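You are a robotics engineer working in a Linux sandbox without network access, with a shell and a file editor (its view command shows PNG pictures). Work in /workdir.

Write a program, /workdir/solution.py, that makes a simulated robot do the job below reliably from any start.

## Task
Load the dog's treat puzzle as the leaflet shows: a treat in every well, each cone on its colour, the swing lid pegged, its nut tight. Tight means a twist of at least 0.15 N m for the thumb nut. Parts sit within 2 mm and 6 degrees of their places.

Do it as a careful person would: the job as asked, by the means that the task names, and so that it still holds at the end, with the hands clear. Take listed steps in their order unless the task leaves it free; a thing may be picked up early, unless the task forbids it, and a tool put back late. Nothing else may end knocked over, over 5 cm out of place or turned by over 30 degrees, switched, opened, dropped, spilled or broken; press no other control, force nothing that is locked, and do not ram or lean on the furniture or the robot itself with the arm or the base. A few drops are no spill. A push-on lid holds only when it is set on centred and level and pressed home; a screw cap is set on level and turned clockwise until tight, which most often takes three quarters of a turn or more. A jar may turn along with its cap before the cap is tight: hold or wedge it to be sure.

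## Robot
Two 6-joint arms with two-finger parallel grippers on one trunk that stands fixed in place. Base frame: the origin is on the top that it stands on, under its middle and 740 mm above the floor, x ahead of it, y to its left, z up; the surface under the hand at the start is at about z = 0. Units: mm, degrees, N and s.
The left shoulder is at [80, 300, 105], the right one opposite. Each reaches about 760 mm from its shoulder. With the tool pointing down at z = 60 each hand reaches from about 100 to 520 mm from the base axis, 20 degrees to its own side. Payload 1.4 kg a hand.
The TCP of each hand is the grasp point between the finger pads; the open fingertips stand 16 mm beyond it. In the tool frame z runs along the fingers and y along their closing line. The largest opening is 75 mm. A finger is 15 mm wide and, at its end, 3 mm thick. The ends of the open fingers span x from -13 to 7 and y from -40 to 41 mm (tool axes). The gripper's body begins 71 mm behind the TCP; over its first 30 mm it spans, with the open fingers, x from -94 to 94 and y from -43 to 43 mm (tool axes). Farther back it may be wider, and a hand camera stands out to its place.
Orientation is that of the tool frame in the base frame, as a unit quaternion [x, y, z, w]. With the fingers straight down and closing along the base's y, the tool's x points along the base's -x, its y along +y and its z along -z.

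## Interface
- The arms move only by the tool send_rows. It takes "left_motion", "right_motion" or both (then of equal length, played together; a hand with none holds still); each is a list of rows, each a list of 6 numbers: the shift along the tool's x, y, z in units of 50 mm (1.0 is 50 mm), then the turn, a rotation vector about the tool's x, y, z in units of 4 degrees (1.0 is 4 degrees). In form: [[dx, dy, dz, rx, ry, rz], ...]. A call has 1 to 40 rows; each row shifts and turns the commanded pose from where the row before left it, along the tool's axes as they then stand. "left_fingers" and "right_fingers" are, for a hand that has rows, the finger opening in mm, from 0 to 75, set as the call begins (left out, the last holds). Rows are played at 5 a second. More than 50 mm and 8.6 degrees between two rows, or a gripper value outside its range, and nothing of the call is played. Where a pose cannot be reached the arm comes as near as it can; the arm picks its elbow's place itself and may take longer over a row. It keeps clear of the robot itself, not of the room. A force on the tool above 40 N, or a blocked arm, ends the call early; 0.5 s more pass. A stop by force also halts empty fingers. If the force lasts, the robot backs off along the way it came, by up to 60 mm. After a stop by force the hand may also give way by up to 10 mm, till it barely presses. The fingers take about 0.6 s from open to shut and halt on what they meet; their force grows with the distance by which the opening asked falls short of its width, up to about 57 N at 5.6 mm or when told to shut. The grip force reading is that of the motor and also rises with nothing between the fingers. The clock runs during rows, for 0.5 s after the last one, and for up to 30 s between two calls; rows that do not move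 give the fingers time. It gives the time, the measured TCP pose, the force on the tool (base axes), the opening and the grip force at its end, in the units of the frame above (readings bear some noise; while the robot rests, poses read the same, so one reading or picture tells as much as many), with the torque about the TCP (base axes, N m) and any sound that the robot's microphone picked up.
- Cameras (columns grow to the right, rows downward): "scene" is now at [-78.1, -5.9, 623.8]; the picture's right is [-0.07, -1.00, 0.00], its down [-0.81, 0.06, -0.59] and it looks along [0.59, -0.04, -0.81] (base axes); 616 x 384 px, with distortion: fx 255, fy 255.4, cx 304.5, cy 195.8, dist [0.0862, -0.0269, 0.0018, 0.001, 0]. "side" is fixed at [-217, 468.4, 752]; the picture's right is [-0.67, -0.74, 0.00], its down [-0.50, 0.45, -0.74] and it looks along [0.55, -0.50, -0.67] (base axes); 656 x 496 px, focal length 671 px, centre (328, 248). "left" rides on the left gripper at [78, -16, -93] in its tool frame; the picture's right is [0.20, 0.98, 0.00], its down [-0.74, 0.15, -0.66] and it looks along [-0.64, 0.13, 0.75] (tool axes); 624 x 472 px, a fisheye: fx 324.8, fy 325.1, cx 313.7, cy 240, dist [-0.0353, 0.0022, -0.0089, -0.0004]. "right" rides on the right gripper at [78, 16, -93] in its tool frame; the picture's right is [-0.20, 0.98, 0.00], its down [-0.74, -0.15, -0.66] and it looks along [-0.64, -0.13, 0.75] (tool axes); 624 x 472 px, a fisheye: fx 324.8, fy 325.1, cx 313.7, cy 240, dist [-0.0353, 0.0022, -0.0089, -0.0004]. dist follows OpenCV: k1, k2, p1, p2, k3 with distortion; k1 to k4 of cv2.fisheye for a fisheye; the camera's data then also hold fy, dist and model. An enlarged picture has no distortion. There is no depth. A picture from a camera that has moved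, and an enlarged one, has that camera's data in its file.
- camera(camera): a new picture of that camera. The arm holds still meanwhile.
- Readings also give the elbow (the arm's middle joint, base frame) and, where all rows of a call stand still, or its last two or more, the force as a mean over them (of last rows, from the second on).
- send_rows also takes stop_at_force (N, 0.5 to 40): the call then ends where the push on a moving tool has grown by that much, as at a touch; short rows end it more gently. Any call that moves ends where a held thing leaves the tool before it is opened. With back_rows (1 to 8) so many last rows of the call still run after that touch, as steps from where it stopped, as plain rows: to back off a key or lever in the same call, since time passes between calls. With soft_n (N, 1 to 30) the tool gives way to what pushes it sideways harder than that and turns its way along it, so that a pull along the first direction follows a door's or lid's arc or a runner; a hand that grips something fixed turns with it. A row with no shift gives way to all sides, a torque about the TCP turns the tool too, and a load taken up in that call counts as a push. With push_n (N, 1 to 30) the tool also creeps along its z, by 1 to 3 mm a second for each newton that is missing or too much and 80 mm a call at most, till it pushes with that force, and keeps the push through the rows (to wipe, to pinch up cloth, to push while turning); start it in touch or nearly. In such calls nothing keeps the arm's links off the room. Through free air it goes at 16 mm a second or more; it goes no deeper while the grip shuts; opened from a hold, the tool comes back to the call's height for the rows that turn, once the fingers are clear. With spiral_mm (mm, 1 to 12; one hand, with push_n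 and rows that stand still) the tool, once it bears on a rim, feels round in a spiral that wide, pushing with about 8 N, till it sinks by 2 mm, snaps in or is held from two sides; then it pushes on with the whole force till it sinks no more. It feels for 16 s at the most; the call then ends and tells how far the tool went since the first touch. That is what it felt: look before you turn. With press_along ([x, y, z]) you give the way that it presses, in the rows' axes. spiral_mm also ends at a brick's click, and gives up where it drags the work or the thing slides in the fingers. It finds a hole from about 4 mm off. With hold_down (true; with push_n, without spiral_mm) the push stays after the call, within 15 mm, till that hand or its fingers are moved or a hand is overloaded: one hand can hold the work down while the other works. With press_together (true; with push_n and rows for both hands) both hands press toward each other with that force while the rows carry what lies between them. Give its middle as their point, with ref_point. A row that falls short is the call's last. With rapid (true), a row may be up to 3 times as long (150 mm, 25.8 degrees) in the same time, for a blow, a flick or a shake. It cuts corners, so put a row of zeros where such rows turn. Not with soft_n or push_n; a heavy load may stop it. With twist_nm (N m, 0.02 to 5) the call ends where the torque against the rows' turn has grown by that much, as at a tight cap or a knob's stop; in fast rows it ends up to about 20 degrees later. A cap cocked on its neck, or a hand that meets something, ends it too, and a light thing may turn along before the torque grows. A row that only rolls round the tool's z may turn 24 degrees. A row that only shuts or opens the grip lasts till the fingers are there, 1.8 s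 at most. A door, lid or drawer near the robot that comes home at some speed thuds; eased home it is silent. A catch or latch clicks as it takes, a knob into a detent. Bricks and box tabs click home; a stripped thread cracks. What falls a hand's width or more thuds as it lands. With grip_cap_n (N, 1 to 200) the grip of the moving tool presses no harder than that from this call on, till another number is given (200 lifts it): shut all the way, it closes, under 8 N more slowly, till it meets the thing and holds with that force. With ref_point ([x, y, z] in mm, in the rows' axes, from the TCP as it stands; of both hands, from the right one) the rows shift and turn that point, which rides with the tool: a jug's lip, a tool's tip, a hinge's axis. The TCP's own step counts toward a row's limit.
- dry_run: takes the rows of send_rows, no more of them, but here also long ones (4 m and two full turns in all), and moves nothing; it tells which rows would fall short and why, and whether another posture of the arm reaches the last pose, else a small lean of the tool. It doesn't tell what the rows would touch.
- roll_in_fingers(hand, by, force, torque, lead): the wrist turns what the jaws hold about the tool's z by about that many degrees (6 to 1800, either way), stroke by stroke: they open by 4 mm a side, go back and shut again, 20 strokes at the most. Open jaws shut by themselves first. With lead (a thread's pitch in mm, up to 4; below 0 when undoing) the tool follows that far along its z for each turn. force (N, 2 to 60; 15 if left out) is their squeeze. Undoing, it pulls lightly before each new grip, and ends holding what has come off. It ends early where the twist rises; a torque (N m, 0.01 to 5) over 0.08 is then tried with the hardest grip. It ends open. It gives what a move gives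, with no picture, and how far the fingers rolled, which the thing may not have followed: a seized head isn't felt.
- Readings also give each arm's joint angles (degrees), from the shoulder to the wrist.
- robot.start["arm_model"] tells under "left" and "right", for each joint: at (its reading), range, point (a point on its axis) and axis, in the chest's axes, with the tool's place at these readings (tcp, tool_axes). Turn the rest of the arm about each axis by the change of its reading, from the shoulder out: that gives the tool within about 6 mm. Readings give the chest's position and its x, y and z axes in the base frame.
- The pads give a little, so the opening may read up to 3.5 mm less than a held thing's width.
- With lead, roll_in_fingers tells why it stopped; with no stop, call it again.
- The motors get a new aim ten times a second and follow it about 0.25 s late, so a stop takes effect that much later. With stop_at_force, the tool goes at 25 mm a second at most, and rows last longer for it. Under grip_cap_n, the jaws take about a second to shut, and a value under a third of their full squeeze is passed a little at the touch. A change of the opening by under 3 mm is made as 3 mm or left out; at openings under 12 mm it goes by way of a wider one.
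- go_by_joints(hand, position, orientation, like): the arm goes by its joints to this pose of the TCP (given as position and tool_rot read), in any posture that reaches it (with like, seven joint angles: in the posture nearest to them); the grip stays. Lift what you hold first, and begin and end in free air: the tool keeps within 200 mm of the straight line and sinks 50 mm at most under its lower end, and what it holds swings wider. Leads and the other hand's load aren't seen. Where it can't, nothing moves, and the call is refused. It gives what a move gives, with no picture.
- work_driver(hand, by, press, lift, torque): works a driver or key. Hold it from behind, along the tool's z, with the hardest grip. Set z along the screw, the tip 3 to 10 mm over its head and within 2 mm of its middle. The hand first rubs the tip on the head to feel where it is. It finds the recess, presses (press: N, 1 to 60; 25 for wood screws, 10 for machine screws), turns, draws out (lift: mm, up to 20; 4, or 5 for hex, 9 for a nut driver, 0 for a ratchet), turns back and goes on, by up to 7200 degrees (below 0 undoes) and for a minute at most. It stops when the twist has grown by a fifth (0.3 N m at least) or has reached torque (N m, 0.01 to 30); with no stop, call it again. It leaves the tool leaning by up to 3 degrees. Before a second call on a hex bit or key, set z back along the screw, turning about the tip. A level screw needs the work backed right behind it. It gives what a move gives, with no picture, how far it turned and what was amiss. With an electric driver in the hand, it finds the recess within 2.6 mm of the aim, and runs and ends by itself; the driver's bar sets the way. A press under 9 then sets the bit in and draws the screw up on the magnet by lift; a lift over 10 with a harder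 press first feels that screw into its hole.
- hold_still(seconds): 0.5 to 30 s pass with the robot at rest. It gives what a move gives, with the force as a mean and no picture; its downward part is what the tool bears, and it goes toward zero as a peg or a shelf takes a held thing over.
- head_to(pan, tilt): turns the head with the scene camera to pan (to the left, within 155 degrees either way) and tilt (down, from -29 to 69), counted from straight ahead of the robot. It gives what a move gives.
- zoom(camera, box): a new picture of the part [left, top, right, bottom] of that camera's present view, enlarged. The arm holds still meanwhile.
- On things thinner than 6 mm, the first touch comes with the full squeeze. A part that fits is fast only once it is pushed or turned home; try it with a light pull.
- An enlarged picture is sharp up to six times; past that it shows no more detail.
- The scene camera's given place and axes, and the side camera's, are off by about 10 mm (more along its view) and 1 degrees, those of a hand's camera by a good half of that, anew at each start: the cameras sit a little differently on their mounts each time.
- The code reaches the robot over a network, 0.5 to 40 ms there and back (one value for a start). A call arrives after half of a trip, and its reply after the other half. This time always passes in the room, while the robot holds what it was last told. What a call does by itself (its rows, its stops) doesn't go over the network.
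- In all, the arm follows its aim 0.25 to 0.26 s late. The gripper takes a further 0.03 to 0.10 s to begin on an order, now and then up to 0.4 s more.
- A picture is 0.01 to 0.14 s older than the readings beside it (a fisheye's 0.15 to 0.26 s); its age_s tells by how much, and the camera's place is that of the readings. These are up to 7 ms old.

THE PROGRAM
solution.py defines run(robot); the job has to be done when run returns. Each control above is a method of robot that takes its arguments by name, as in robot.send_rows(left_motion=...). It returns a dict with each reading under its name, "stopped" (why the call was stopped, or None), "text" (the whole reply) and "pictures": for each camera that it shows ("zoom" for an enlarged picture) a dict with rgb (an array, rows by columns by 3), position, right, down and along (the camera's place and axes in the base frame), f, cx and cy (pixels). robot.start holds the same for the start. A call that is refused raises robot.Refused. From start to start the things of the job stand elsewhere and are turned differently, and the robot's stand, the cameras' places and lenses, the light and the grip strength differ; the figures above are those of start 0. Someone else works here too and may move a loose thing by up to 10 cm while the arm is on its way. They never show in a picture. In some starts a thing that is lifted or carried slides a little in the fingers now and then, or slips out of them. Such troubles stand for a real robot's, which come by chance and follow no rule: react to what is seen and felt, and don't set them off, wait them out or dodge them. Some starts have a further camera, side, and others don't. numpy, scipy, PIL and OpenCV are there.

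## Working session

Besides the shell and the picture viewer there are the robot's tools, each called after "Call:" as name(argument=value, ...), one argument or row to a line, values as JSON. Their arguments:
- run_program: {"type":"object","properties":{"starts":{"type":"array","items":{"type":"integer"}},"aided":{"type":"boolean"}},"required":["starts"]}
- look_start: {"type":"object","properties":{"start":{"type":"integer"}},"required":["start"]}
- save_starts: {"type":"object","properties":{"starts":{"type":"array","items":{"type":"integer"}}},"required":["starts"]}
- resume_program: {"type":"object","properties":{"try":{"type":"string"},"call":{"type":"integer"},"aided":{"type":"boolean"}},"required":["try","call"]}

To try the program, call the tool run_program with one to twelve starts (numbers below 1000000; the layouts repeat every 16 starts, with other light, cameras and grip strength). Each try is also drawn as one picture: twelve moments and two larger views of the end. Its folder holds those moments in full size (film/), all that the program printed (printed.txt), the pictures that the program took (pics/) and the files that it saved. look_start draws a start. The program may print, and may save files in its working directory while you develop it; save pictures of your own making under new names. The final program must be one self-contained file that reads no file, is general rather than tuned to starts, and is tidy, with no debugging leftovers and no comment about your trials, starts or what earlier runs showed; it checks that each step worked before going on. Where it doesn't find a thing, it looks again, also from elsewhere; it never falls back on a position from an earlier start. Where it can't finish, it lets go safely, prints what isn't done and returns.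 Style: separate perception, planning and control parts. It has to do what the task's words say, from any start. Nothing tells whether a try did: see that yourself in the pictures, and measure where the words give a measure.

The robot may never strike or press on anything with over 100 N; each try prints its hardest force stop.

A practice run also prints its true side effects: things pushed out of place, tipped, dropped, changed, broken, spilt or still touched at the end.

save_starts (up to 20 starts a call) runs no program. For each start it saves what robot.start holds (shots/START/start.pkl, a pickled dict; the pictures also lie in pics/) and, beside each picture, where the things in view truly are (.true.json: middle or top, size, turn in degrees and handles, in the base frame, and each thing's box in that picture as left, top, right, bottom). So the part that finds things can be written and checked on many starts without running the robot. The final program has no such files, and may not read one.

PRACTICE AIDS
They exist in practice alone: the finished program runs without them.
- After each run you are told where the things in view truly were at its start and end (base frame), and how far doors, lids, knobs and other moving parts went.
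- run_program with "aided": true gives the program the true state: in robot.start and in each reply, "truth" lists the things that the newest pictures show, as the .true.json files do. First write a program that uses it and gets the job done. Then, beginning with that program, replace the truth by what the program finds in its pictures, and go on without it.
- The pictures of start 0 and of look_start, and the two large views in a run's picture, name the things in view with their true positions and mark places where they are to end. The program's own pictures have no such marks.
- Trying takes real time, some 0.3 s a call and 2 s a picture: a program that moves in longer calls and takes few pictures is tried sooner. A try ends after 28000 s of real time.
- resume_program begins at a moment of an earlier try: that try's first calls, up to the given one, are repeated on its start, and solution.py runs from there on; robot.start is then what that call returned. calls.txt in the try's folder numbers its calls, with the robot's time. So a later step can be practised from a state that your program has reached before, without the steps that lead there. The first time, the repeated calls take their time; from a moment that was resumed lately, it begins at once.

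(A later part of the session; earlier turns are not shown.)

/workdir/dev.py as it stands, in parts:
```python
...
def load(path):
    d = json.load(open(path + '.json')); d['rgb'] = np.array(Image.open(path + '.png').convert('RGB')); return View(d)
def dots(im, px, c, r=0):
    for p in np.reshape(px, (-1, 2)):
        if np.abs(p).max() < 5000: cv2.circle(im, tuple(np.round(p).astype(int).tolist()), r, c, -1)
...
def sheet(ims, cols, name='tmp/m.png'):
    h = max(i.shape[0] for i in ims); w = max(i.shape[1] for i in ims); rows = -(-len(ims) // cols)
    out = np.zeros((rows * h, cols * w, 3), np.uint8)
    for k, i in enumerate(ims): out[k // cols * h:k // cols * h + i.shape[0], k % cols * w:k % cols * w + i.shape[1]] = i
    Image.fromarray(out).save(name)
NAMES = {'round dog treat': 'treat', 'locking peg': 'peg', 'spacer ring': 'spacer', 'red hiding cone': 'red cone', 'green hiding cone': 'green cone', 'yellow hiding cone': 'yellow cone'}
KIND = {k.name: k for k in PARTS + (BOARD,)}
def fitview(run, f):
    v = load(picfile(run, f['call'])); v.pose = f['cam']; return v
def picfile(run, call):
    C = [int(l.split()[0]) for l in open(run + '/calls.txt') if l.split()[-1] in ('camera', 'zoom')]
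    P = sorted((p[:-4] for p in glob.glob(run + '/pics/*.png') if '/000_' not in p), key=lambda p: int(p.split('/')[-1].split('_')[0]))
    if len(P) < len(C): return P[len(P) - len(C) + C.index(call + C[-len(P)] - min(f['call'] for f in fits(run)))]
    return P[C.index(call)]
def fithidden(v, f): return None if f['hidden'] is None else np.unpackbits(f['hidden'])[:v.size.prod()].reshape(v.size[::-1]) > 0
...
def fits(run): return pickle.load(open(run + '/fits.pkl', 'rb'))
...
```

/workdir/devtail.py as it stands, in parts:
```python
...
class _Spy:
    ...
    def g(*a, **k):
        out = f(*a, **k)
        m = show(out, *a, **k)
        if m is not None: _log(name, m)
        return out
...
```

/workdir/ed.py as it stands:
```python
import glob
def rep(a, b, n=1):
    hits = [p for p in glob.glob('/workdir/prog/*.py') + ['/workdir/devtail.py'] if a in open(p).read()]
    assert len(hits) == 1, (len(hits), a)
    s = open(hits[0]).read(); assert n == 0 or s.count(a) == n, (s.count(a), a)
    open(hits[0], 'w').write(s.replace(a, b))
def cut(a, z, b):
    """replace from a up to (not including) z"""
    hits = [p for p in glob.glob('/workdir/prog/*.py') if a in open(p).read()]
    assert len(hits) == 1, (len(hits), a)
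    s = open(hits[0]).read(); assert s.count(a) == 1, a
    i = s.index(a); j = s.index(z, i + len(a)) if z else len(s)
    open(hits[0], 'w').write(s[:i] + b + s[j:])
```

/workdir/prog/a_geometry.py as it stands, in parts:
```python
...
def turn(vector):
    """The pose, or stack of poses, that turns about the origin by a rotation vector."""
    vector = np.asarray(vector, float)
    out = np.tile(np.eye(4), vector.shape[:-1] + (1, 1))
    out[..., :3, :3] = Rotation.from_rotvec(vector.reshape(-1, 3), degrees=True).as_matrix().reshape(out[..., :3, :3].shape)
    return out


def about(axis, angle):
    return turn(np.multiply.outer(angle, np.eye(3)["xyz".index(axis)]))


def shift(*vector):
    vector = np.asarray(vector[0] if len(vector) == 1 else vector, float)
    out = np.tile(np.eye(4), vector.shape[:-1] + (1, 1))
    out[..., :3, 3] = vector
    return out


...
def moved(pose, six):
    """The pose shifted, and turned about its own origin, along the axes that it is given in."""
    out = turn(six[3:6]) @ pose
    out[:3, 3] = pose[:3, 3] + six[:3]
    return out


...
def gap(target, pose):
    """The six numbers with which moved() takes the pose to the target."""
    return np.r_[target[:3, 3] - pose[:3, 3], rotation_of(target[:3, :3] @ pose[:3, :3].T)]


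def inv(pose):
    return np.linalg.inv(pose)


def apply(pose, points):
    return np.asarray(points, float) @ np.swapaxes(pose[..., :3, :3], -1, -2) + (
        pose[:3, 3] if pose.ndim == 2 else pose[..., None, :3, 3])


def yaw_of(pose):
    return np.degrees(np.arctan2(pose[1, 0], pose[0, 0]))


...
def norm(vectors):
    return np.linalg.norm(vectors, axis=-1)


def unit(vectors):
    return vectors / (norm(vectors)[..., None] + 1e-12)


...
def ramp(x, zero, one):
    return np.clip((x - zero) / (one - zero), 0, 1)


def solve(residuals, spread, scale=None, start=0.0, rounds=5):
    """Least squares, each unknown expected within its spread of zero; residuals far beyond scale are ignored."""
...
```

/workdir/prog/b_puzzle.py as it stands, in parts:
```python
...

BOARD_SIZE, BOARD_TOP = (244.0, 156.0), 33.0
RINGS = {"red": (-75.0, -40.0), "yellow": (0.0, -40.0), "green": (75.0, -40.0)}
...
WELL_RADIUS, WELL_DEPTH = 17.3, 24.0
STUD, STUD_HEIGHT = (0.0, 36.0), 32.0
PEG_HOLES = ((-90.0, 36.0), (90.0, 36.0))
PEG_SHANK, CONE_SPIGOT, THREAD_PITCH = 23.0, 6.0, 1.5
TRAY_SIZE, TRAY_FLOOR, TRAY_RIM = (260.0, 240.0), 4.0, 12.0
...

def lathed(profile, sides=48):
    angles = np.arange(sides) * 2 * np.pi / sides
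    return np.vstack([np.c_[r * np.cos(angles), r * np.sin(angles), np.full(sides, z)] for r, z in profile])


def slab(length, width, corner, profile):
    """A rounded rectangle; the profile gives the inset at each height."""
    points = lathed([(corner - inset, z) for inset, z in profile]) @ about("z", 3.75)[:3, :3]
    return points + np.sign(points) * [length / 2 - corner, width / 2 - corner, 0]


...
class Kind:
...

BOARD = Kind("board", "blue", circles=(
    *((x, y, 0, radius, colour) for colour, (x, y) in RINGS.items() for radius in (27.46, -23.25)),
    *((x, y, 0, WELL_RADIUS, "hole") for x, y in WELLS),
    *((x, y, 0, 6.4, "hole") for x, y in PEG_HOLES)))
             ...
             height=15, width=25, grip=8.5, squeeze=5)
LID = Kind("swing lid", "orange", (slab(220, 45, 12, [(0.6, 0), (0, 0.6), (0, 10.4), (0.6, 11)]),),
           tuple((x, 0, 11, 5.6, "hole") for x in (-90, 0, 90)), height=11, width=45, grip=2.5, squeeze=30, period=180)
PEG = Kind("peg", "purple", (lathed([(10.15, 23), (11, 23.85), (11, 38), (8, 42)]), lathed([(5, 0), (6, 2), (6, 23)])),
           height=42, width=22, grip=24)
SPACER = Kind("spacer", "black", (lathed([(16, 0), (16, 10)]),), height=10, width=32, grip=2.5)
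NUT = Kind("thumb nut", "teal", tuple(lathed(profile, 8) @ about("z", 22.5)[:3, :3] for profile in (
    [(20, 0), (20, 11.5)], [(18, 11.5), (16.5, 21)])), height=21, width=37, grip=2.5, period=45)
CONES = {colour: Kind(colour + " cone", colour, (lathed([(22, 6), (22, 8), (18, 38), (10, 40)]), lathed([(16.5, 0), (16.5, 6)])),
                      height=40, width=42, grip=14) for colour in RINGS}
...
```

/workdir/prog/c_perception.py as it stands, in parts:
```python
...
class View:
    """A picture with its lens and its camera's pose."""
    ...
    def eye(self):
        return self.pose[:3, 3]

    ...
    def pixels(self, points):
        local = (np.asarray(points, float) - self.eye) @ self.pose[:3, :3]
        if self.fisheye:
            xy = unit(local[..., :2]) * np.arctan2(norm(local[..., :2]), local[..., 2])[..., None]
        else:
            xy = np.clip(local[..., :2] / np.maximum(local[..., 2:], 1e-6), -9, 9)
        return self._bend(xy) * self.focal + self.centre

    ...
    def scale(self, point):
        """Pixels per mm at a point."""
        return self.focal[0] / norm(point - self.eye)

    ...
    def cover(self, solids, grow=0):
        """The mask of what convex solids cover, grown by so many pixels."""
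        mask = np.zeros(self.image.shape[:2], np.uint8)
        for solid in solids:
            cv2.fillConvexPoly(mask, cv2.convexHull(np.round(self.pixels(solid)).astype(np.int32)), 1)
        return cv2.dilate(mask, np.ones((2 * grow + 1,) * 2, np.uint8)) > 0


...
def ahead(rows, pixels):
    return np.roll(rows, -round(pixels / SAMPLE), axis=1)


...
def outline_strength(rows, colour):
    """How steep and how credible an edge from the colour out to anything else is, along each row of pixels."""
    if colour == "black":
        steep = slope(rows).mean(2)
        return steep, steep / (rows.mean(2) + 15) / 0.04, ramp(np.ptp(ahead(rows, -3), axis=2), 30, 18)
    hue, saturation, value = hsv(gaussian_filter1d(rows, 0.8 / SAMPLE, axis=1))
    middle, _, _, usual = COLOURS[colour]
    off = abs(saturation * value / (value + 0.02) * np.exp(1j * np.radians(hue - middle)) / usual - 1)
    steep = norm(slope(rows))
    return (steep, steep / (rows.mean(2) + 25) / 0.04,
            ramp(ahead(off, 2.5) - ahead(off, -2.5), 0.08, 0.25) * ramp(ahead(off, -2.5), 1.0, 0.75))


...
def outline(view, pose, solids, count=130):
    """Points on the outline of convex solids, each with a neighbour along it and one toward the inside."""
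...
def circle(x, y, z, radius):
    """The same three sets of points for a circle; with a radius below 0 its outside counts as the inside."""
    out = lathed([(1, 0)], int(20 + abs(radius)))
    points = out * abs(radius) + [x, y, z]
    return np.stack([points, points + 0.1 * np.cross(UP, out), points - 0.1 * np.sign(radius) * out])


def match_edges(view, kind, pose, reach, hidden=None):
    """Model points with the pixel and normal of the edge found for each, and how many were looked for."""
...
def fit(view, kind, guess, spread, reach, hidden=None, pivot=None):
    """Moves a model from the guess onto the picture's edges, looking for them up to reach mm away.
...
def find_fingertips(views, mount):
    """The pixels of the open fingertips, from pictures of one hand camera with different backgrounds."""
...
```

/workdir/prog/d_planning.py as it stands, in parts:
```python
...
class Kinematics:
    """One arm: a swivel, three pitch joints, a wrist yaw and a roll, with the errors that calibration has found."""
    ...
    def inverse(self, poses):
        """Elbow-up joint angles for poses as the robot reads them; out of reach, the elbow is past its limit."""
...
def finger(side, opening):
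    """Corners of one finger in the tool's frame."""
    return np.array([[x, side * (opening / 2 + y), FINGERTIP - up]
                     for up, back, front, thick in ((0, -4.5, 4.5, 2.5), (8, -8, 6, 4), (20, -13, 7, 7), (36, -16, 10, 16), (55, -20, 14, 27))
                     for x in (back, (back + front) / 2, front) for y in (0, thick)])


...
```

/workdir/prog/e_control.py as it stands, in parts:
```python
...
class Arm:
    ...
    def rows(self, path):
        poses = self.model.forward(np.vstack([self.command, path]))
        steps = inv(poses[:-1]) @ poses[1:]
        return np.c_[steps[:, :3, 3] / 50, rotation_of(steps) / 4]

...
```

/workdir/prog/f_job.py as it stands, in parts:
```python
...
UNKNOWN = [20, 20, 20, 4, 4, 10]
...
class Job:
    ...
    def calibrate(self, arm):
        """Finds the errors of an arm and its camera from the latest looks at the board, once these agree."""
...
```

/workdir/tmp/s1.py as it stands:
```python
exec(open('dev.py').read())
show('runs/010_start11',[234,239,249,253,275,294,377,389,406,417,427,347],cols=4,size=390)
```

View /workdir/tmp/m.png

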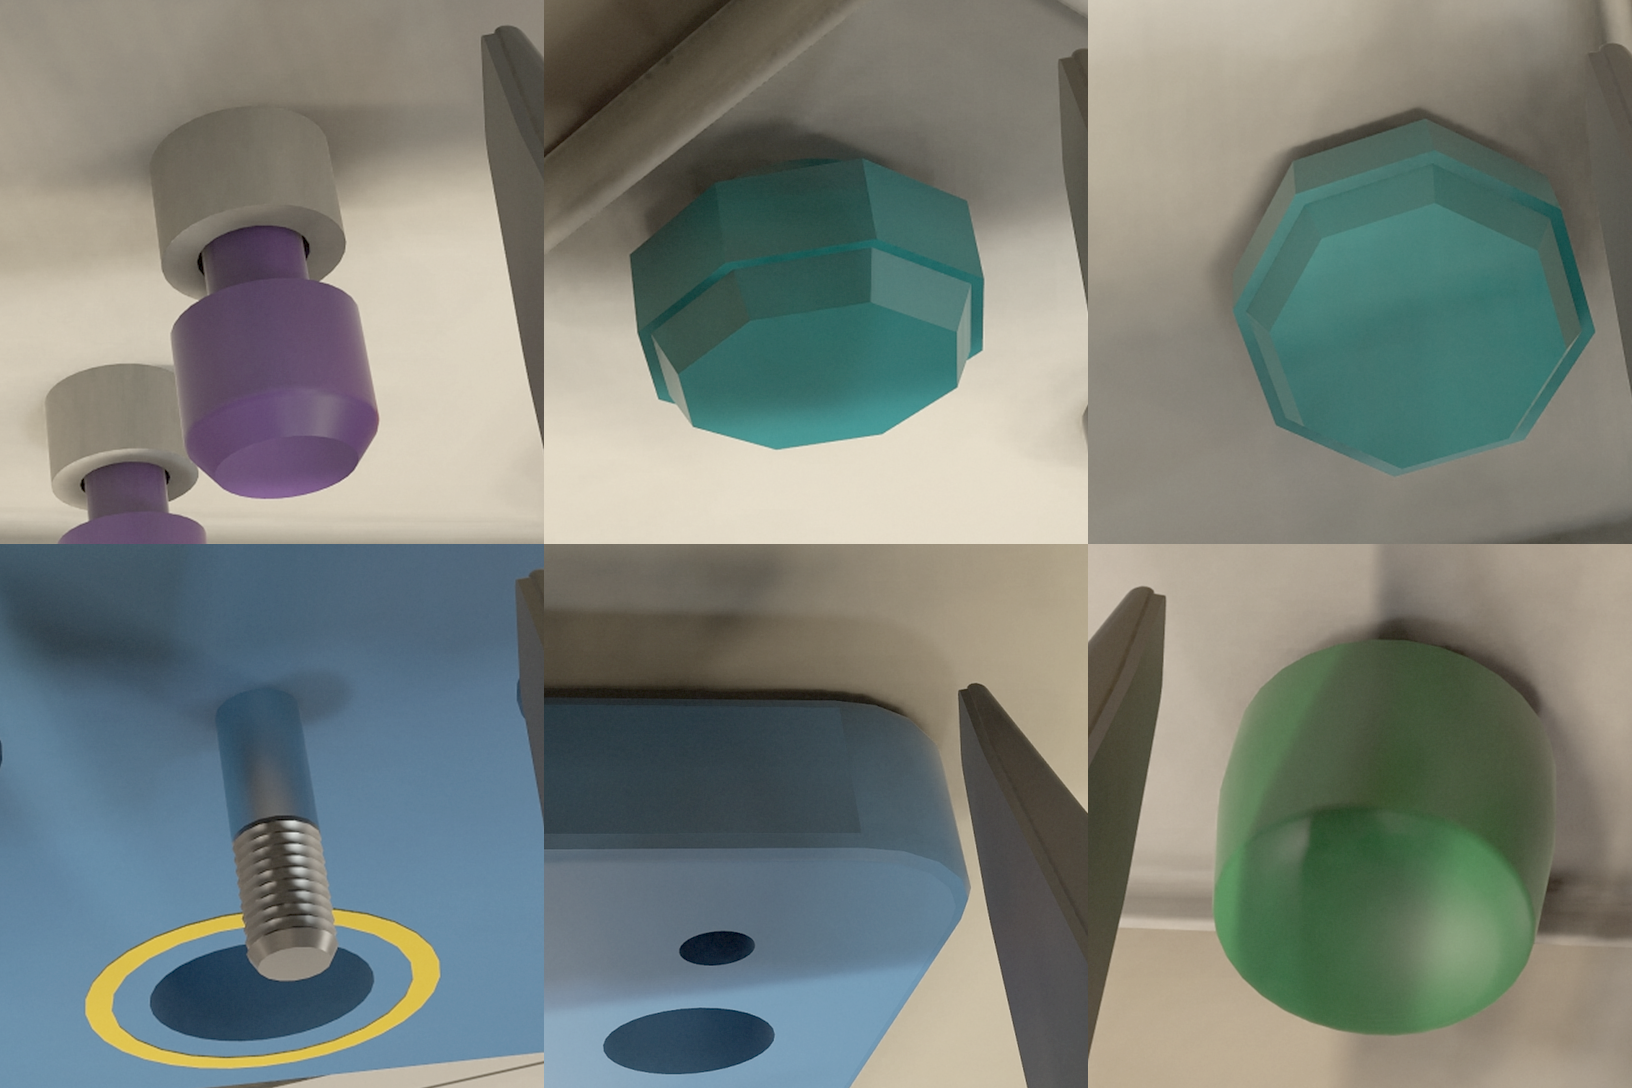

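```bash
cd /workdir && cat > shapes.py <<'E'
exec(open('dev.py').read())
from scipy.spatial import cKDTree
from scipy.optimize import least_squares
from dataclasses import replace
def model_px(v,k,pose):
    P=[circle(*c[:4]) for c in k.circles]+([outline(v,pose,k.solids,200)] if k.solids else [])
    a,b,c=v.pixels(apply(pose,np.concatenate(P,1))); n=unit((b-a)[:,::-1]*[1,-1]); n*=np.sign(((a-c)*n).sum(1))[:,None]
    return a,n
def bundle(make,p0,ps,groups,reaches=(3,2,1,.6,.4),cam=.6):
    """groups: (pose, spread6, [(view,hidden)])"""
    p0=np.array(p0,float); nv=sum(len(g[2]) for g in groups); n=len(p0)
    sp=np.r_[ps,np.concatenate([g[1] for g in groups]),[cam]*3*nv]; x=np.zeros(len(sp))
    def each(x):
        k=make(*(p0+x[:n])); j=n+6*len(groups)
        for i,(pose,_,vs) in enumerate(groups):
            for v,h in vs:
                yield k,shift(x[j:j+3])@moved(pose,x[n+6*i:n+6*i+6]),v,h,i,j; j+=3
    for reach in reaches:
        E=[match_edges(v,k,P,max(2.5,reach*v.scale(P[:3,3])),h)[0][:,3:5] for k,P,v,h,_,_ in each(x)]
        def one(k,P,v,e):
            a,nn=model_px(v,k,P); i=cKDTree(a).query(e)[1]; return ((e-a[i])*nn[i]).sum(1)/v.scale(P[:3,3])
        for it in range(2):
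            base=[one(k,P,v,e) for (k,P,v,h,_,_),e in zip(each(x),E)]; off=np.r_[0,np.cumsum([len(b) for b in base])]
            r=np.concatenate(base); J=np.zeros((len(r),len(x)))
            for c in range(len(x)):
                if sp[c]<1e-3: continue
                d=x.copy(); d[c]+=.05
                for m,((k,P,v,h,i,j),e) in enumerate(zip(each(d),E)):
                    if c<n or n+6*i<=c<n+6*i+6 or j<=c<j+3: J[off[m]:off[m+1],c]=np.clip(one(k,P,v,e)-base[m],-.2,.2)/.05
            s=max(.15,.35*reach); w=1/(s*(1+(r/s)**2))**2/3
            x-=np.linalg.solve(J.T@(J*w[:,None])+np.diag(1/sp**2),J.T@(w*r)+x/sp**2)
    print('shape',p0+x[:n],'rms',[round(float(np.median(abs(b))),2) for b in base],[len(b) for b in base])
    ims=[]
    for (k,P,v,h,i,j),e in zip(each(x),E):
        a,_=model_px(v,k,P); im=np.clip(255*(v.image/255)**.65,0,255).astype(np.uint8)
        c=np.clip((a.min(0)+a.max(0))/2,0,v.size); hh=min(np.ptp(a,axis=0).max()*.6,312); s=200/hh
        im=cv2.warpAffine(im,np.float32([[s,0,200-s*c[0]],[0,s,200-s*c[1]]]),(400,400),flags=cv2.INTER_CUBIC); dots(im,(a[::2]-c)*s+200,(255,255,0)); ims.append(im)
    print([moved(g[0],x[n+6*i:n+6*i+6])[:3,3] for i,g in enumerate(groups)])
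    return ims
R='runs/014_start0'; V=pickle.load(open(R+'/views.pkl','rb'))
def handmask(v,tool,w): return v.cover([apply(tool,finger(s,w)[p]) for s in(-1,1) for p in(slice(18),slice(12,None))],grow=round(1.0*v.scale(tool[:3,3])))
def views(name):
    out=[]
    for f in V:
        if f['name']==name: v=fitview(R,f); out.append((v,handmask(v,f['tool'],f['width']))); pose=f['pose']
    return pose,out
def fromfit(run,call,kind):
    f=[f for f in fits(run) if f['call']==call and f['kind']==kind]; f=max(f,key=lambda f:f['share']*f['edges']); v=fitview(run,f); return f,[(v,fithidden(v,f))]
E
cat > tmp/s6.py <<'E'
exec(open('shapes.py').read())
UPR=[9,9,9,.3,.3,20]
pose,vs=views('thumb nut'); f,_=fromfit(R,221,'thumb nut'); pose=shift(*f['pose'][:2,3],2)@about('z',yaw_of(f['pose']))
mk=lambda R1,z0,z1,R2,R3,rb: replace(NUT,solids=(*(lathed(p,8)@about('z',22.5)[:3,:3] for p in([(R1,z0),(R1,z1)],[(R2,z1),(R3,21)])),lathed([(rb,0),(rb,z0)])))
ims=bundle(mk,[20,5,14,18.5,16.5,11],[1,2,2,1,1,2],[(pose,UPR,vs)])
pose,vs=views('peg'); f,_=fromfit(R,198,'peg'); pose=shift(*f['pose'][:3,3])
mk=lambda r,zh,zc,rt,rs: replace(PEG,solids=(lathed([(r,zh),(r,zc),(rt,42)]),lathed([(rs,18),(rs,zh)])))
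ims+=bundle(mk,[11,24,38,8,6],[.1,2,2,1,1],[(pose,UPR,vs)])
pose,vs=views('spacer')
mk=lambda r,h: replace(SPACER,solids=(lathed([(r,0),(r,h)]),))
ims+=bundle(mk,[16,10],[1,1],[(pose,UPR,vs)],reaches=(6,4,2,1,.5))[:1]
sheet(ims,4)
E
time python3 tmp/s6.py
```

```text
shape [19.51  4.9  14.02 18.49 16.57 11.  ] rms [0.07, 0.07, 0.11] [28, 16, 64]
[array([ 242.3 , -270.48,    4.7 ])]
shape [10.92 23.71 36.26  7.96  5.87] rms [0.04, 0.05, 0.17, 0.04] [111, 65, 22, 99]
[array([ 277.66, -375.24,    6.23])]
shape [15.97 10.06] rms [0.02, 0.02, 0.02, 0.02] [128, 130, 126, 129]
[array([ 323.16, -278.53,    5.75])]
real	0m3.756s
user	0m3.789s
sys	0m0.154s
```

View /workdir/tmp/m.png

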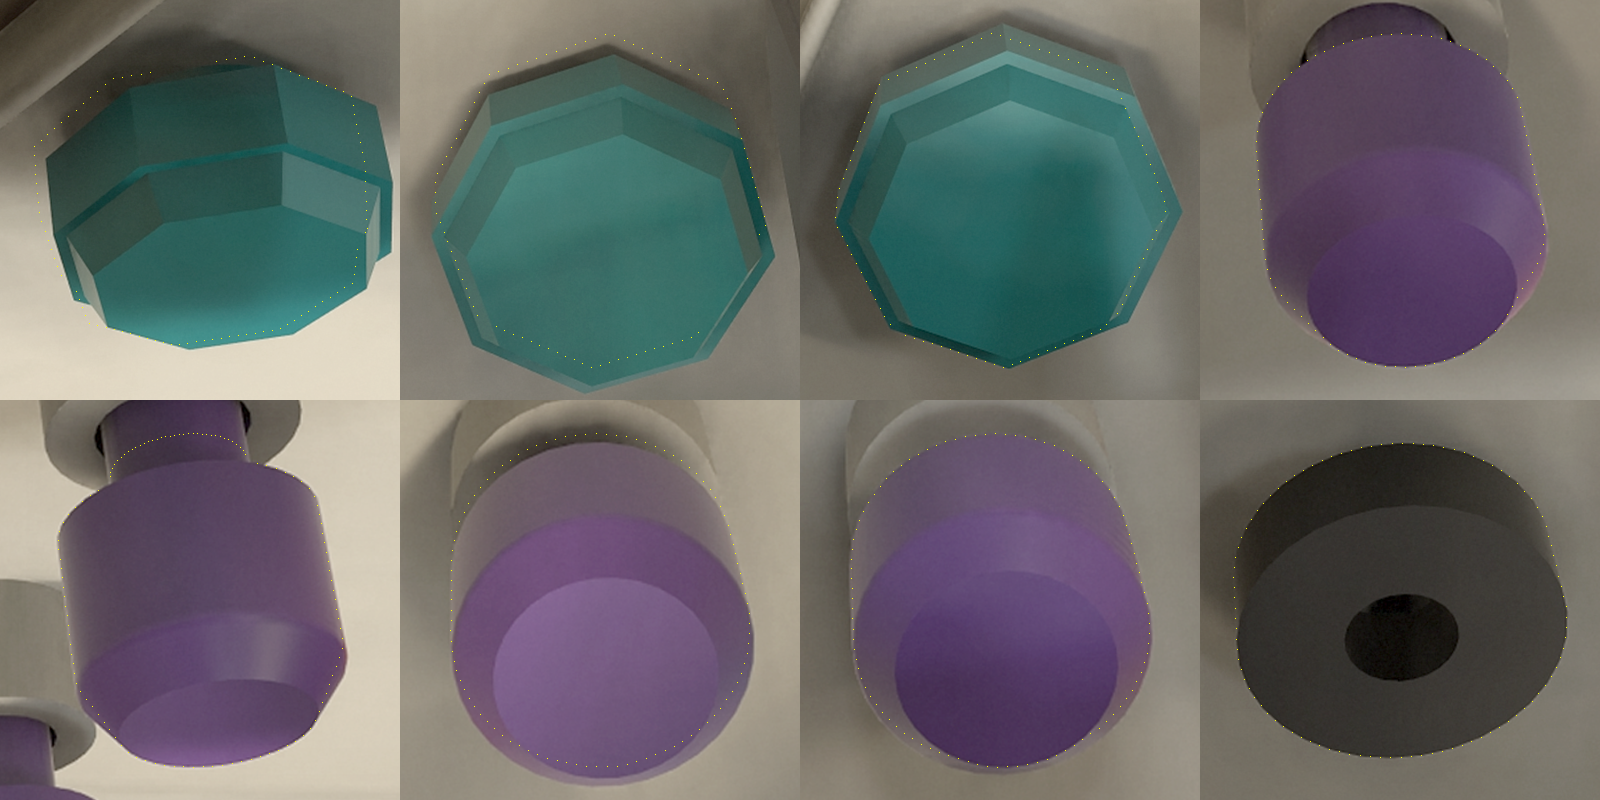

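```bash
cd /workdir && cat > tmp/s7.py <<'E'
exec(open('shapes.py').read())
pose,vs=views('thumb nut')
# ring id: 0 lower bottom,1 lower top,2 upper base,3 top
A=[(3,[(752,319),(871,302),(957,331),(957,387),(883,433),(777,449),(692,427),(684,370)]),(2,[(735,272),(872,248),(970,285),(654,333)]),(1,[(733,262),(875,238),(983,279),(983,349),(658,399),(638,331)]),(0,[(717,183),(863,158),(967,200),(630,256)])]
B=[(3,[(1434,204),(1541,246),(1401,468),(1300,425),(1268,335),(1321,236)]),(1,[(1431,151),(1561,209),(1594,331),(1525,438),(1396,475),(1276,423),(1234,313),(1296,192)]),(0,[(1424,119),(1294,160)]),(2,[(1432,165),(1550,217),(1581,328),(1247,313),(1304,204)])]
def res(x,yaw0):
    R1,z0,z1,R2,R3=x[:5]; out=[]
    rings=[lathed([p],8) for p in((R1,z0),(R1,z1),(R2,z1),(R3,21))]
    for i,(obs,off) in enumerate(((A,544),(B,1088))):
        P=shift(x[9:12]*i)@shift(pose[:3,3]+x[5:8])@about('z',x[8]+yaw0)
        for r,pts in obs:
            px=vs[i][0].pixels(apply(P,rings[r])); pts=np.array(pts)-[off-40,-40]
            j=norm(px[None]-pts[:,None]).argmin(1); out.append((px[j]-pts).ravel())
    return np.r_[np.concatenate(out),x[9:12]*1.0,(R1-20)*3]
best=min((least_squares(res,[20,5,14,18.5,16.5,-5,0,0,0,0,0,0],args=(y,)) for y in (0,15,30)),key=lambda r:r.cost)
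print(best.x,np.std(best.fun))
x=best.x
v=vs[0][0]; P=shift(pose[:3,3]+x[5:8])
for z in (0,1):
  for rb in (8,9,10,11,12,13,14): print(z,rb,(v.pixels(apply(P,lathed([(rb,z)])))[:,1].min()-40).round(),end=' | ')
E
python3 tmp/s7.py
```

```text
[19.92  5.99 16.05 18.36 16.04 -3.92  2.74  1.99  5.38 -0.56  0.08  0.77] 1.6705488140005451
0 8 179.0 | 0 9 174.0 | 0 10 169.0 | 0 11 163.0 | 0 12 158.0 | 0 13 152.0 | 0 14 146.0 | 1 8 187.0 | 1 9 181.0 | 1 10 176.0 | 1 11 170.0 | 1 12 165.0 | 1 13 159.0 | 1 14 154.0 | 
```

```bash
cd /workdir && cat > tmp/p3.py <<'E'
from ed import *
rep('''    return (steep, steep / (rows.mean(2) + 25) / 0.04,
            ramp(ahead(off, 2.5) - ahead(off, -2.5), 0.08, 0.25) * ramp(ahead(off, -2.5), 1.0, 0.75))
''','''    inner, outer = ahead(off, -2.5), ahead(off, 2.5)
    outermost = 0.4 + 0.6 * ramp(off[:, -4:].mean(1, keepdims=True) - outer, 0.3, 0.1)
    return steep, steep / (rows.mean(2) + 25) / 0.04, ramp(outer - inner, 0.05, 0.2) * ramp(inner, 1.1, 0.85) * outermost
''')
cut('''NUT = Kind(''','''CONES = {''','''NUT = Kind("thumb nut", "teal", (lathed([(20, 6), (20, 16)], 8, 0.5), lathed([(18.4, 16), (16, 21)], 8, 0.5),
                                 lathed([(12, 0), (12, 6)])), height=21, width=37, grip=6.5, squeeze=30, period=45)
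''')
rep('''def lathed(profile, sides=48):
    angles = np.arange(sides) * 2 * np.pi / sides
''','''def lathed(profile, sides=48, phase=0.0):
    angles = (np.arange(sides) + phase) * 2 * np.pi / sides
''')
rep('''lathed([(corner - inset, z) for inset, z in profile]) @ about("z", 3.75)[:3, :3]''','''lathed([(corner - inset, z) for inset, z in profile], phase=0.5)''')
E
PYTHONPATH=.:$PYTHONPATH python3 tmp/p3.py; grep -n "cone" runs/010_start5/trace.txt | grep "locate_part" | cut -c1-90 | head -20
cat > tmp/s6.py <<'E'
exec(open('shapes.py').read())
UPR=[9,9,9,.3,.3,.01]
pose,vs=views('peg'); f,_=fromfit(R,198,'peg'); pose=shift(277.66,-375.24,6.2)
G=[(pose,UPR,vs)]
for run,c in (('runs/010_start11',249),('runs/010_start11',294)):
    f,v=fromfit(run,c,'peg'); G.append((f['pose']@shift(0,0,-1),[3,3,3,5,5,.01],v))
mk=lambda r,zh,zc,rt,rs,rc,zt: replace(PEG,solids=(lathed([(r,zh),(r,zc),(rt,42)]),lathed([(rc,0),(rs,zt),(rs,zh)])))
ims=bundle(mk,[11,24,37,8,6,4.5,2],[.01,2,2,1,1,1,1],G,reaches=(2,1.5,1,.6,.4))
pose,vs=views('green cone'); G=[(shift(421.6,273.7,4),[5,5,1.,.3,.3,.01],vs)]
for c,k in ((454,'green'),(459,'green'),(470,'green'),(474,'green'),(500,'yellow'),(542,'red')):
    f,v=fromfit('runs/010_start11',c,k+' cone')
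    if k=='green': G.append((shift(*f['pose'][:2,3],4 if c<460 else f['pose'][2,3]-3),[5,5,2,.5,.5,.01] if c<460 else [4,4,4,3,3,.01],v))
mk=lambda s,r1,r2,z2,r3,z3,rs: replace(CONES['green'],solids=(lathed([(22,s),(r1,(s+z2)/2),(r2,z2),(r3,z3),(4,40)]),lathed([(rs,0),(rs,s)])))
ims+=bundle(mk,[8,21,18.5,37,12,39,16.5],[2,1,2,2,.01,1,.5],G,reaches=(4,3,2,1.5,1,.6,.4))
sheet(ims,4)
E
time python3 tmp/s6.py
```

```text
shape [11.   23.83 37.61  8.02  5.72  4.45  2.1 ] rms [0.06, 0.03, 0.04, 0.05, 0.03, 0.09] [109, 118, 81, 93, 87, 52]
[array([ 277.81, -375.15,    6.2 ]), array([214.22, -89.61,  86.56]), array([257.25,  95.52,  93.83])]
shape [ 8.09 21.57 19.49 37.85 12.   39.   16.5 ] rms [0.05, 0.04, 0.09, 0.11, 0.04, 0.05] [111, 128, 129, 130, 67, 69]
[array([422.35, 272.58,   4.14]), array([438.73, 228.62,   4.24]), array([438.72, 228.98,   4.4 ]), array([321.98,  62.15,  80.04]), array([322.42,  61.9 ,  34.87])]
real	0m5.085s
user	0m7.367s
sys	0m0.138s
```

View /workdir/tmp/m.png

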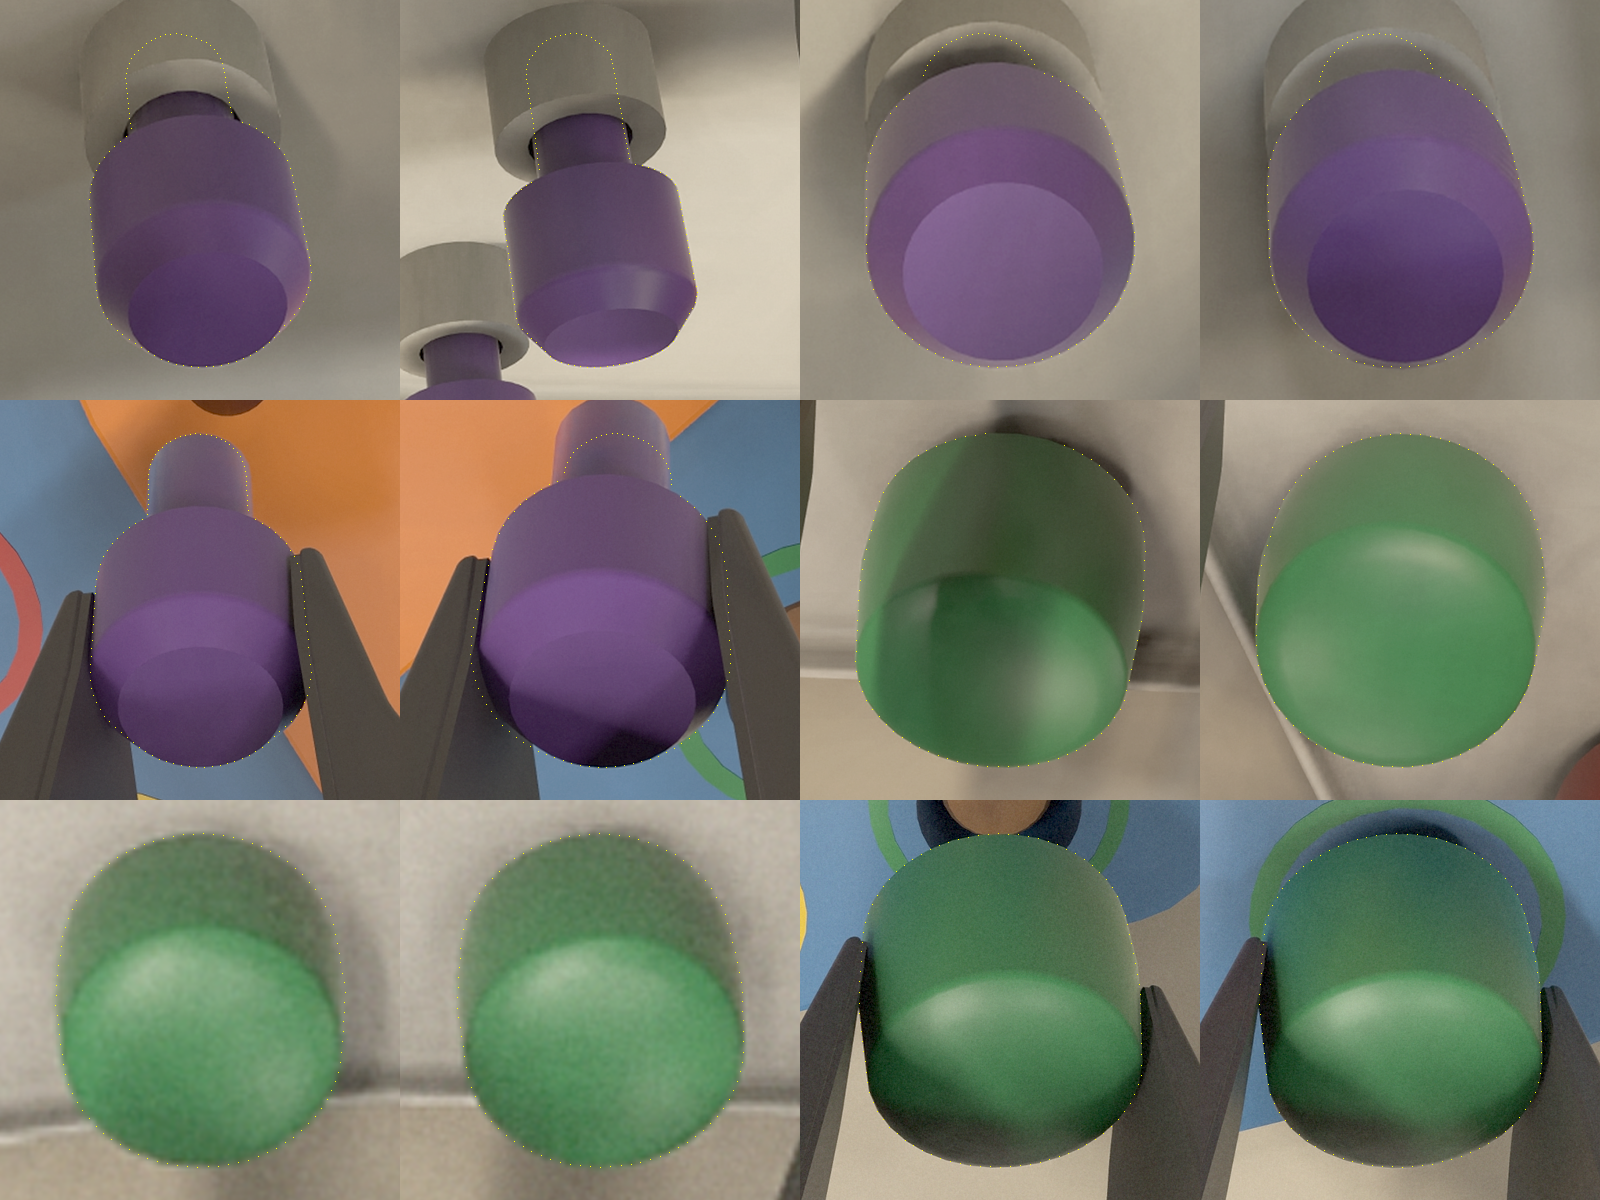

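```bash
cd /workdir && ls runs/014_start0/pics | tail -12 | grep png; cat > tmp/s6.py <<'E'
exec(open('shapes.py').read())
pose,vs=views('swing lid')
mk=lambda rh,c,ch,L,W,X: replace(LID,solids=(slab(L,W,c,[(ch,0),(0,ch),(0,11-ch),(ch,11)]),),circles=((X,0,11,rh,'hole'),(-X,0,11,rh,'hole')))
ims=bundle(mk,[6.4,12,.6,220,45,90],[1,3,1,.01,.01,1],[(pose,[9,9,9,.3,.3,5],vs)],reaches=(7,5,3,2,1.5,1,.6,.4))[:3]
pose,vs=views('corner'); pose=pose@shift(100,-50,0)
vs2=[]
for c in (11,23,36,45):
    f,v=fromfit(R,c,'board'); vs2.append((f['pose'],[3,3,3,1,1,1],[(v[0][0],None)]))
mk=lambda c,ch,L,W,zb,chb: replace(BOARD,solids=(slab(L,W,c,[(chb,zb),(0,zb+chb),(0,-ch),(ch,0)]),))
ims+=bundle(mk,[25,2,244,156,-31,1],[5,1,1,1,2,1],[(pose,[3,3,3,.5,.5,1],vs)]+vs2,reaches=(4,3,2,1.5,1,.6,.4))[:7]
Z=sorted(glob.glob(R+'/pics/*zoom*.png'))[-2:]
ims+=[cv2.resize(np.array(Image.open(z).convert('RGB')),(400,400)) for z in Z]
sheet(ims,4)
E
time python3 tmp/s6.py
```

```text
287_left.png
295_zoom.png
297_side.png
298_zoom.png
299_scene.png
300_zoom.png
shape [  6.94  11.38   0.4  220.    45.    90.16] rms [0.07, 0.06, 0.07, 0.04, 0.04] [71, 71, 99, 68, 76]
[array([ 384.5 , -365.1 ,    5.77])]
shape [ 24.52   1.74 243.55 155.46 -30.14   1.89] rms [0.11, 0.09, 0.05, 0.1, 0.07, 0.04, 0.1, 0.09, 0.15, 0.16] [420, 55, 92, 138, 55, 51, 609, 614, 610, 602]
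[array([352.45, -57.04,  33.48]), array([381.24, -33.39,  30.6 ]), array([379.4 , -33.17,  42.32]), array([378.95, -62.34,  30.3 ]), array([370.24, -74.68,  32.29])]
real	0m6.240s
user	0m7.715s
sys	0m0.123s
```

View /workdir/tmp/m.png

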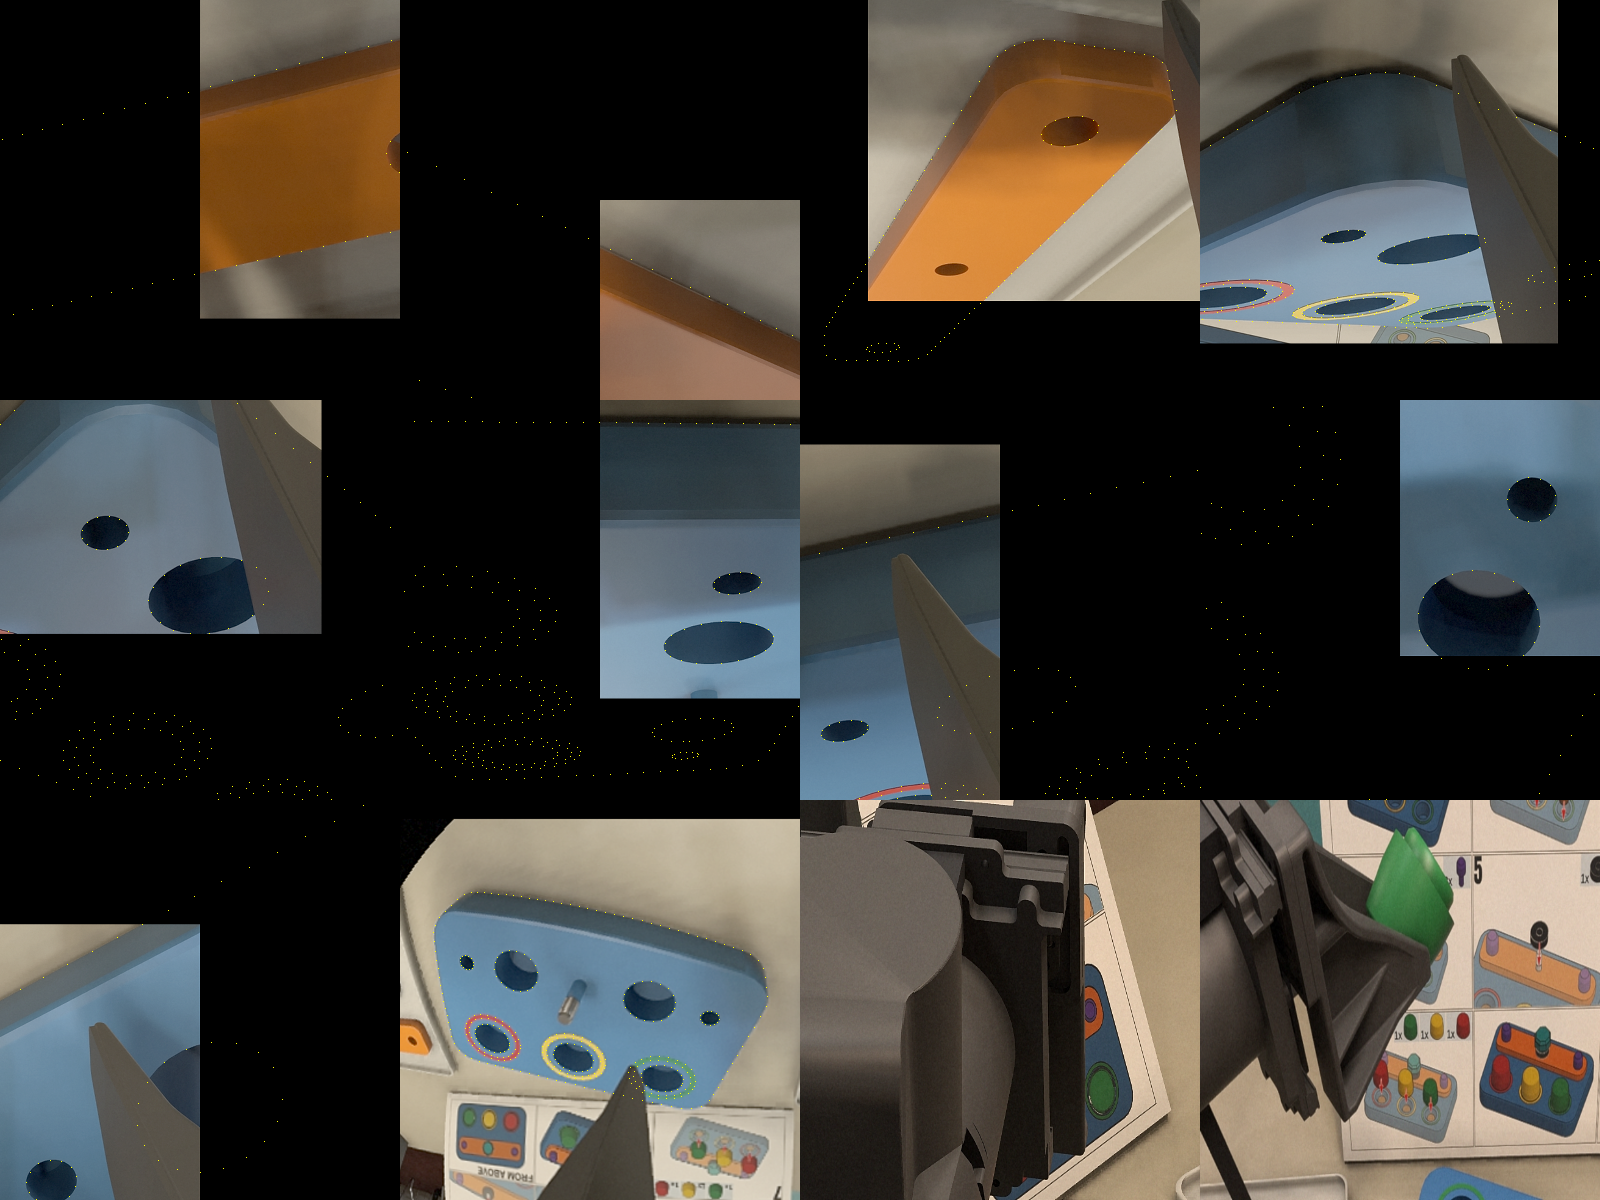

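```bash
cd /workdir && cat > tmp/p4.py <<'E'
from ed import *
rep('BOARD_SIZE, BOARD_TOP = (244.0, 156.0), 33.0','BOARD_SIZE, BOARD_TOP = (244.0, 156.0), 32.0')
rep('STUD, STUD_HEIGHT = (0.0, 36.0), 32.0','STUD, STUD_HEIGHT = (0.0, 36.0), 33.0')
rep('PEG_SHANK, CONE_SPIGOT, THREAD_PITCH = 23.0, 6.0, 1.5','PEG_SHANK, CONE_SPIGOT, THREAD_PITCH = 24.0, 7.0, 1.5')
rep('''BOARD = Kind("board", "blue", circles=(''','''BOARD = Kind("board", "blue", (slab(*BOARD_SIZE, 24.5, [(2, -30), (0.2, -28.2), (0.2, -1.8), (2, 0)]),), (''')
rep('''tuple((x, 0, 11, 5.6, "hole") for x in (-90, 0, 90))''','''((-90, 0, 11, 7.0, "hole"), (0, 0, 11, 5.6, "hole"), (90, 0, 11, 7.0, "hole"))''')
rep('''lathed([(10.15, 23), (11, 23.85), (11, 38), (8, 42)]), lathed([(5, 0), (6, 2), (6, 23)])''','''lathed([(11, 24), (11, 37.7), (8, 42)]), lathed([(4.5, 0), (5.9, 2), (5.9, 24)])''')
rep('''lathed([(22, 6), (22, 8), (18, 38), (10, 40)]), lathed([(16.5, 0), (16.5, 6)])''','''lathed([(22, 7.5), (21.6, 23), (19.5, 37.7), (12, 39.2), (4, 40)]), lathed([(16.5, 0), (16.5, 7.5)])''')
E
PYTHONPATH=.:$PYTHONPATH python3 tmp/p4.py
cat > tmp/s8.py <<'E'
exec(open('dev.py').read())
import re
C=[]
for run,shot,truth in (('runs/010_start0',0,(373,-61,75)),('runs/014_start0',0,(373,-61,75)),('runs/010_start11',11,(271,-5,78)),('runs/010_start5',5,None),('runs/009_start4',4,None)):
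    st=pickle.load(open('shots/%d/start.pkl'%shot,'rb'))
    if truth is None:
        t=[t for t in json.load(open('shots/%d/pics/000_scene.true.json'%shot)) if t['name']=='puzzle board'][0]; truth=(*t['centre'][:2],t['yaw'])
    calls=[int(l[1:].split()[0]) for l in open(run+'/trace.txt') if ' calibrate ' in l and 'misfit' in l]
    F=fits(run)
    for c in calls:
        fs={f['call']:f for f in F if f['call']<=c and f['kind']=='board'}; fs=[fs[k] for k in sorted(fs)[-7:]]
        side='left' if 'left' in picfile(run,c) else 'right'
        m=Kinematics(st,side); rd=shift(st[side+'_position'])@turn(Rotation.from_quat(st[side+'_tool_rot']).as_rotvec(degrees=True)); mount=inv(rd)@View(st['pictures'][side]).pose
        vs=[fitview(run,f) for f in fs]; S=[]
        for v,f in zip(vs,fs):
            r=fit(v,BOARD,f['pose'],UNKNOWN,3); S.append((m.inverse(v.pose@inv(mount)),v.pose,inv(v.pose)@r.pose)); 
        rays=vs[0].rays(find_fingertips(vs,mount))@vs[0].pose[:3,:3]
        C.append((run,shot,side,truth,S,rays))
        b,mis=m.calibrate(S,rays)
        print(run,side,'mis %.2f'%mis,'radial %.1f'%(norm(b[:2,3]-m.base[:2])-norm(np.array(truth[:2])-m.base[:2])),b[:2,3]-truth[:2],'yaw %.1f'%(yaw_of(b)-truth[2]),m.offsets,gap(m.camera_slip,np.eye(4))[:3],gap(m.stand,np.eye(4))[2:5],round(r.share,2))
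pickle.dump(C,open('tmp/cal.pkl','wb'))
im=Image.open('runs/014_start0/pics/300_zoom.png'); im.crop((200,0,im.size[0],300)).resize((1040,750)).save('tmp/m.png')
E
python3 tmp/s8.py
```

```text
runs/010_start0 left mis 0.65 radial 4.7 [ 1.09 -5.21] yaw -0.6 [ 0.15  0.47 -0.31 -0.53 -0.59  3.59] [-2.58  1.65 -4.25] [-4.35  0.18 -0.64] 0.85
runs/014_start0 right mis 0.82 radial -14.0 [-21.12   3.96] yaw -0.0 [-0.17 -0.12 -1.09  6.18 -1.34  0.05] [  0.09   4.68 -12.86] [-12.65  -0.46   0.19] 0.95
runs/014_start0 left mis 0.69 radial 5.7 [ 1.66 -6.09] yaw -0.5 [ 0.15  0.69 -0.24 -0.86 -0.56  3.61] [-2.93  1.9  -4.73] [-3.18  0.19 -0.65] 0.92
runs/010_start11 left mis 0.70 radial -1.9 [-0.4   2.07] yaw 0.5 [-0.13  0.56 -0.26  0.1   0.93 -1.83] [ -1.02   1.74 -10.4 ] [-7.98  0.34 -0.93] 0.97
runs/010_start11 right mis 0.75 radial -1.5 [-0.62 -1.37] yaw 0.2 [-0.12  0.4  -0.4   0.42 -0.1  -2.68] [ 6.07  5.91 -8.74] [-4.42 -0.13 -0.39] 0.94Traceback (most recent call last):
  File "/workdir/tmp/s8.py", line 7, in <module>
    t=[t for t in json.load(open('shots/%d/pics/000_scene.true.json'%shot)) if t['name']=='puzzle board'][0]; truth=(*t['centre'][:2],t['yaw'])
                                                                               ~^^^^^^^^
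TypeError: string indices must be integers, not 'str'
```

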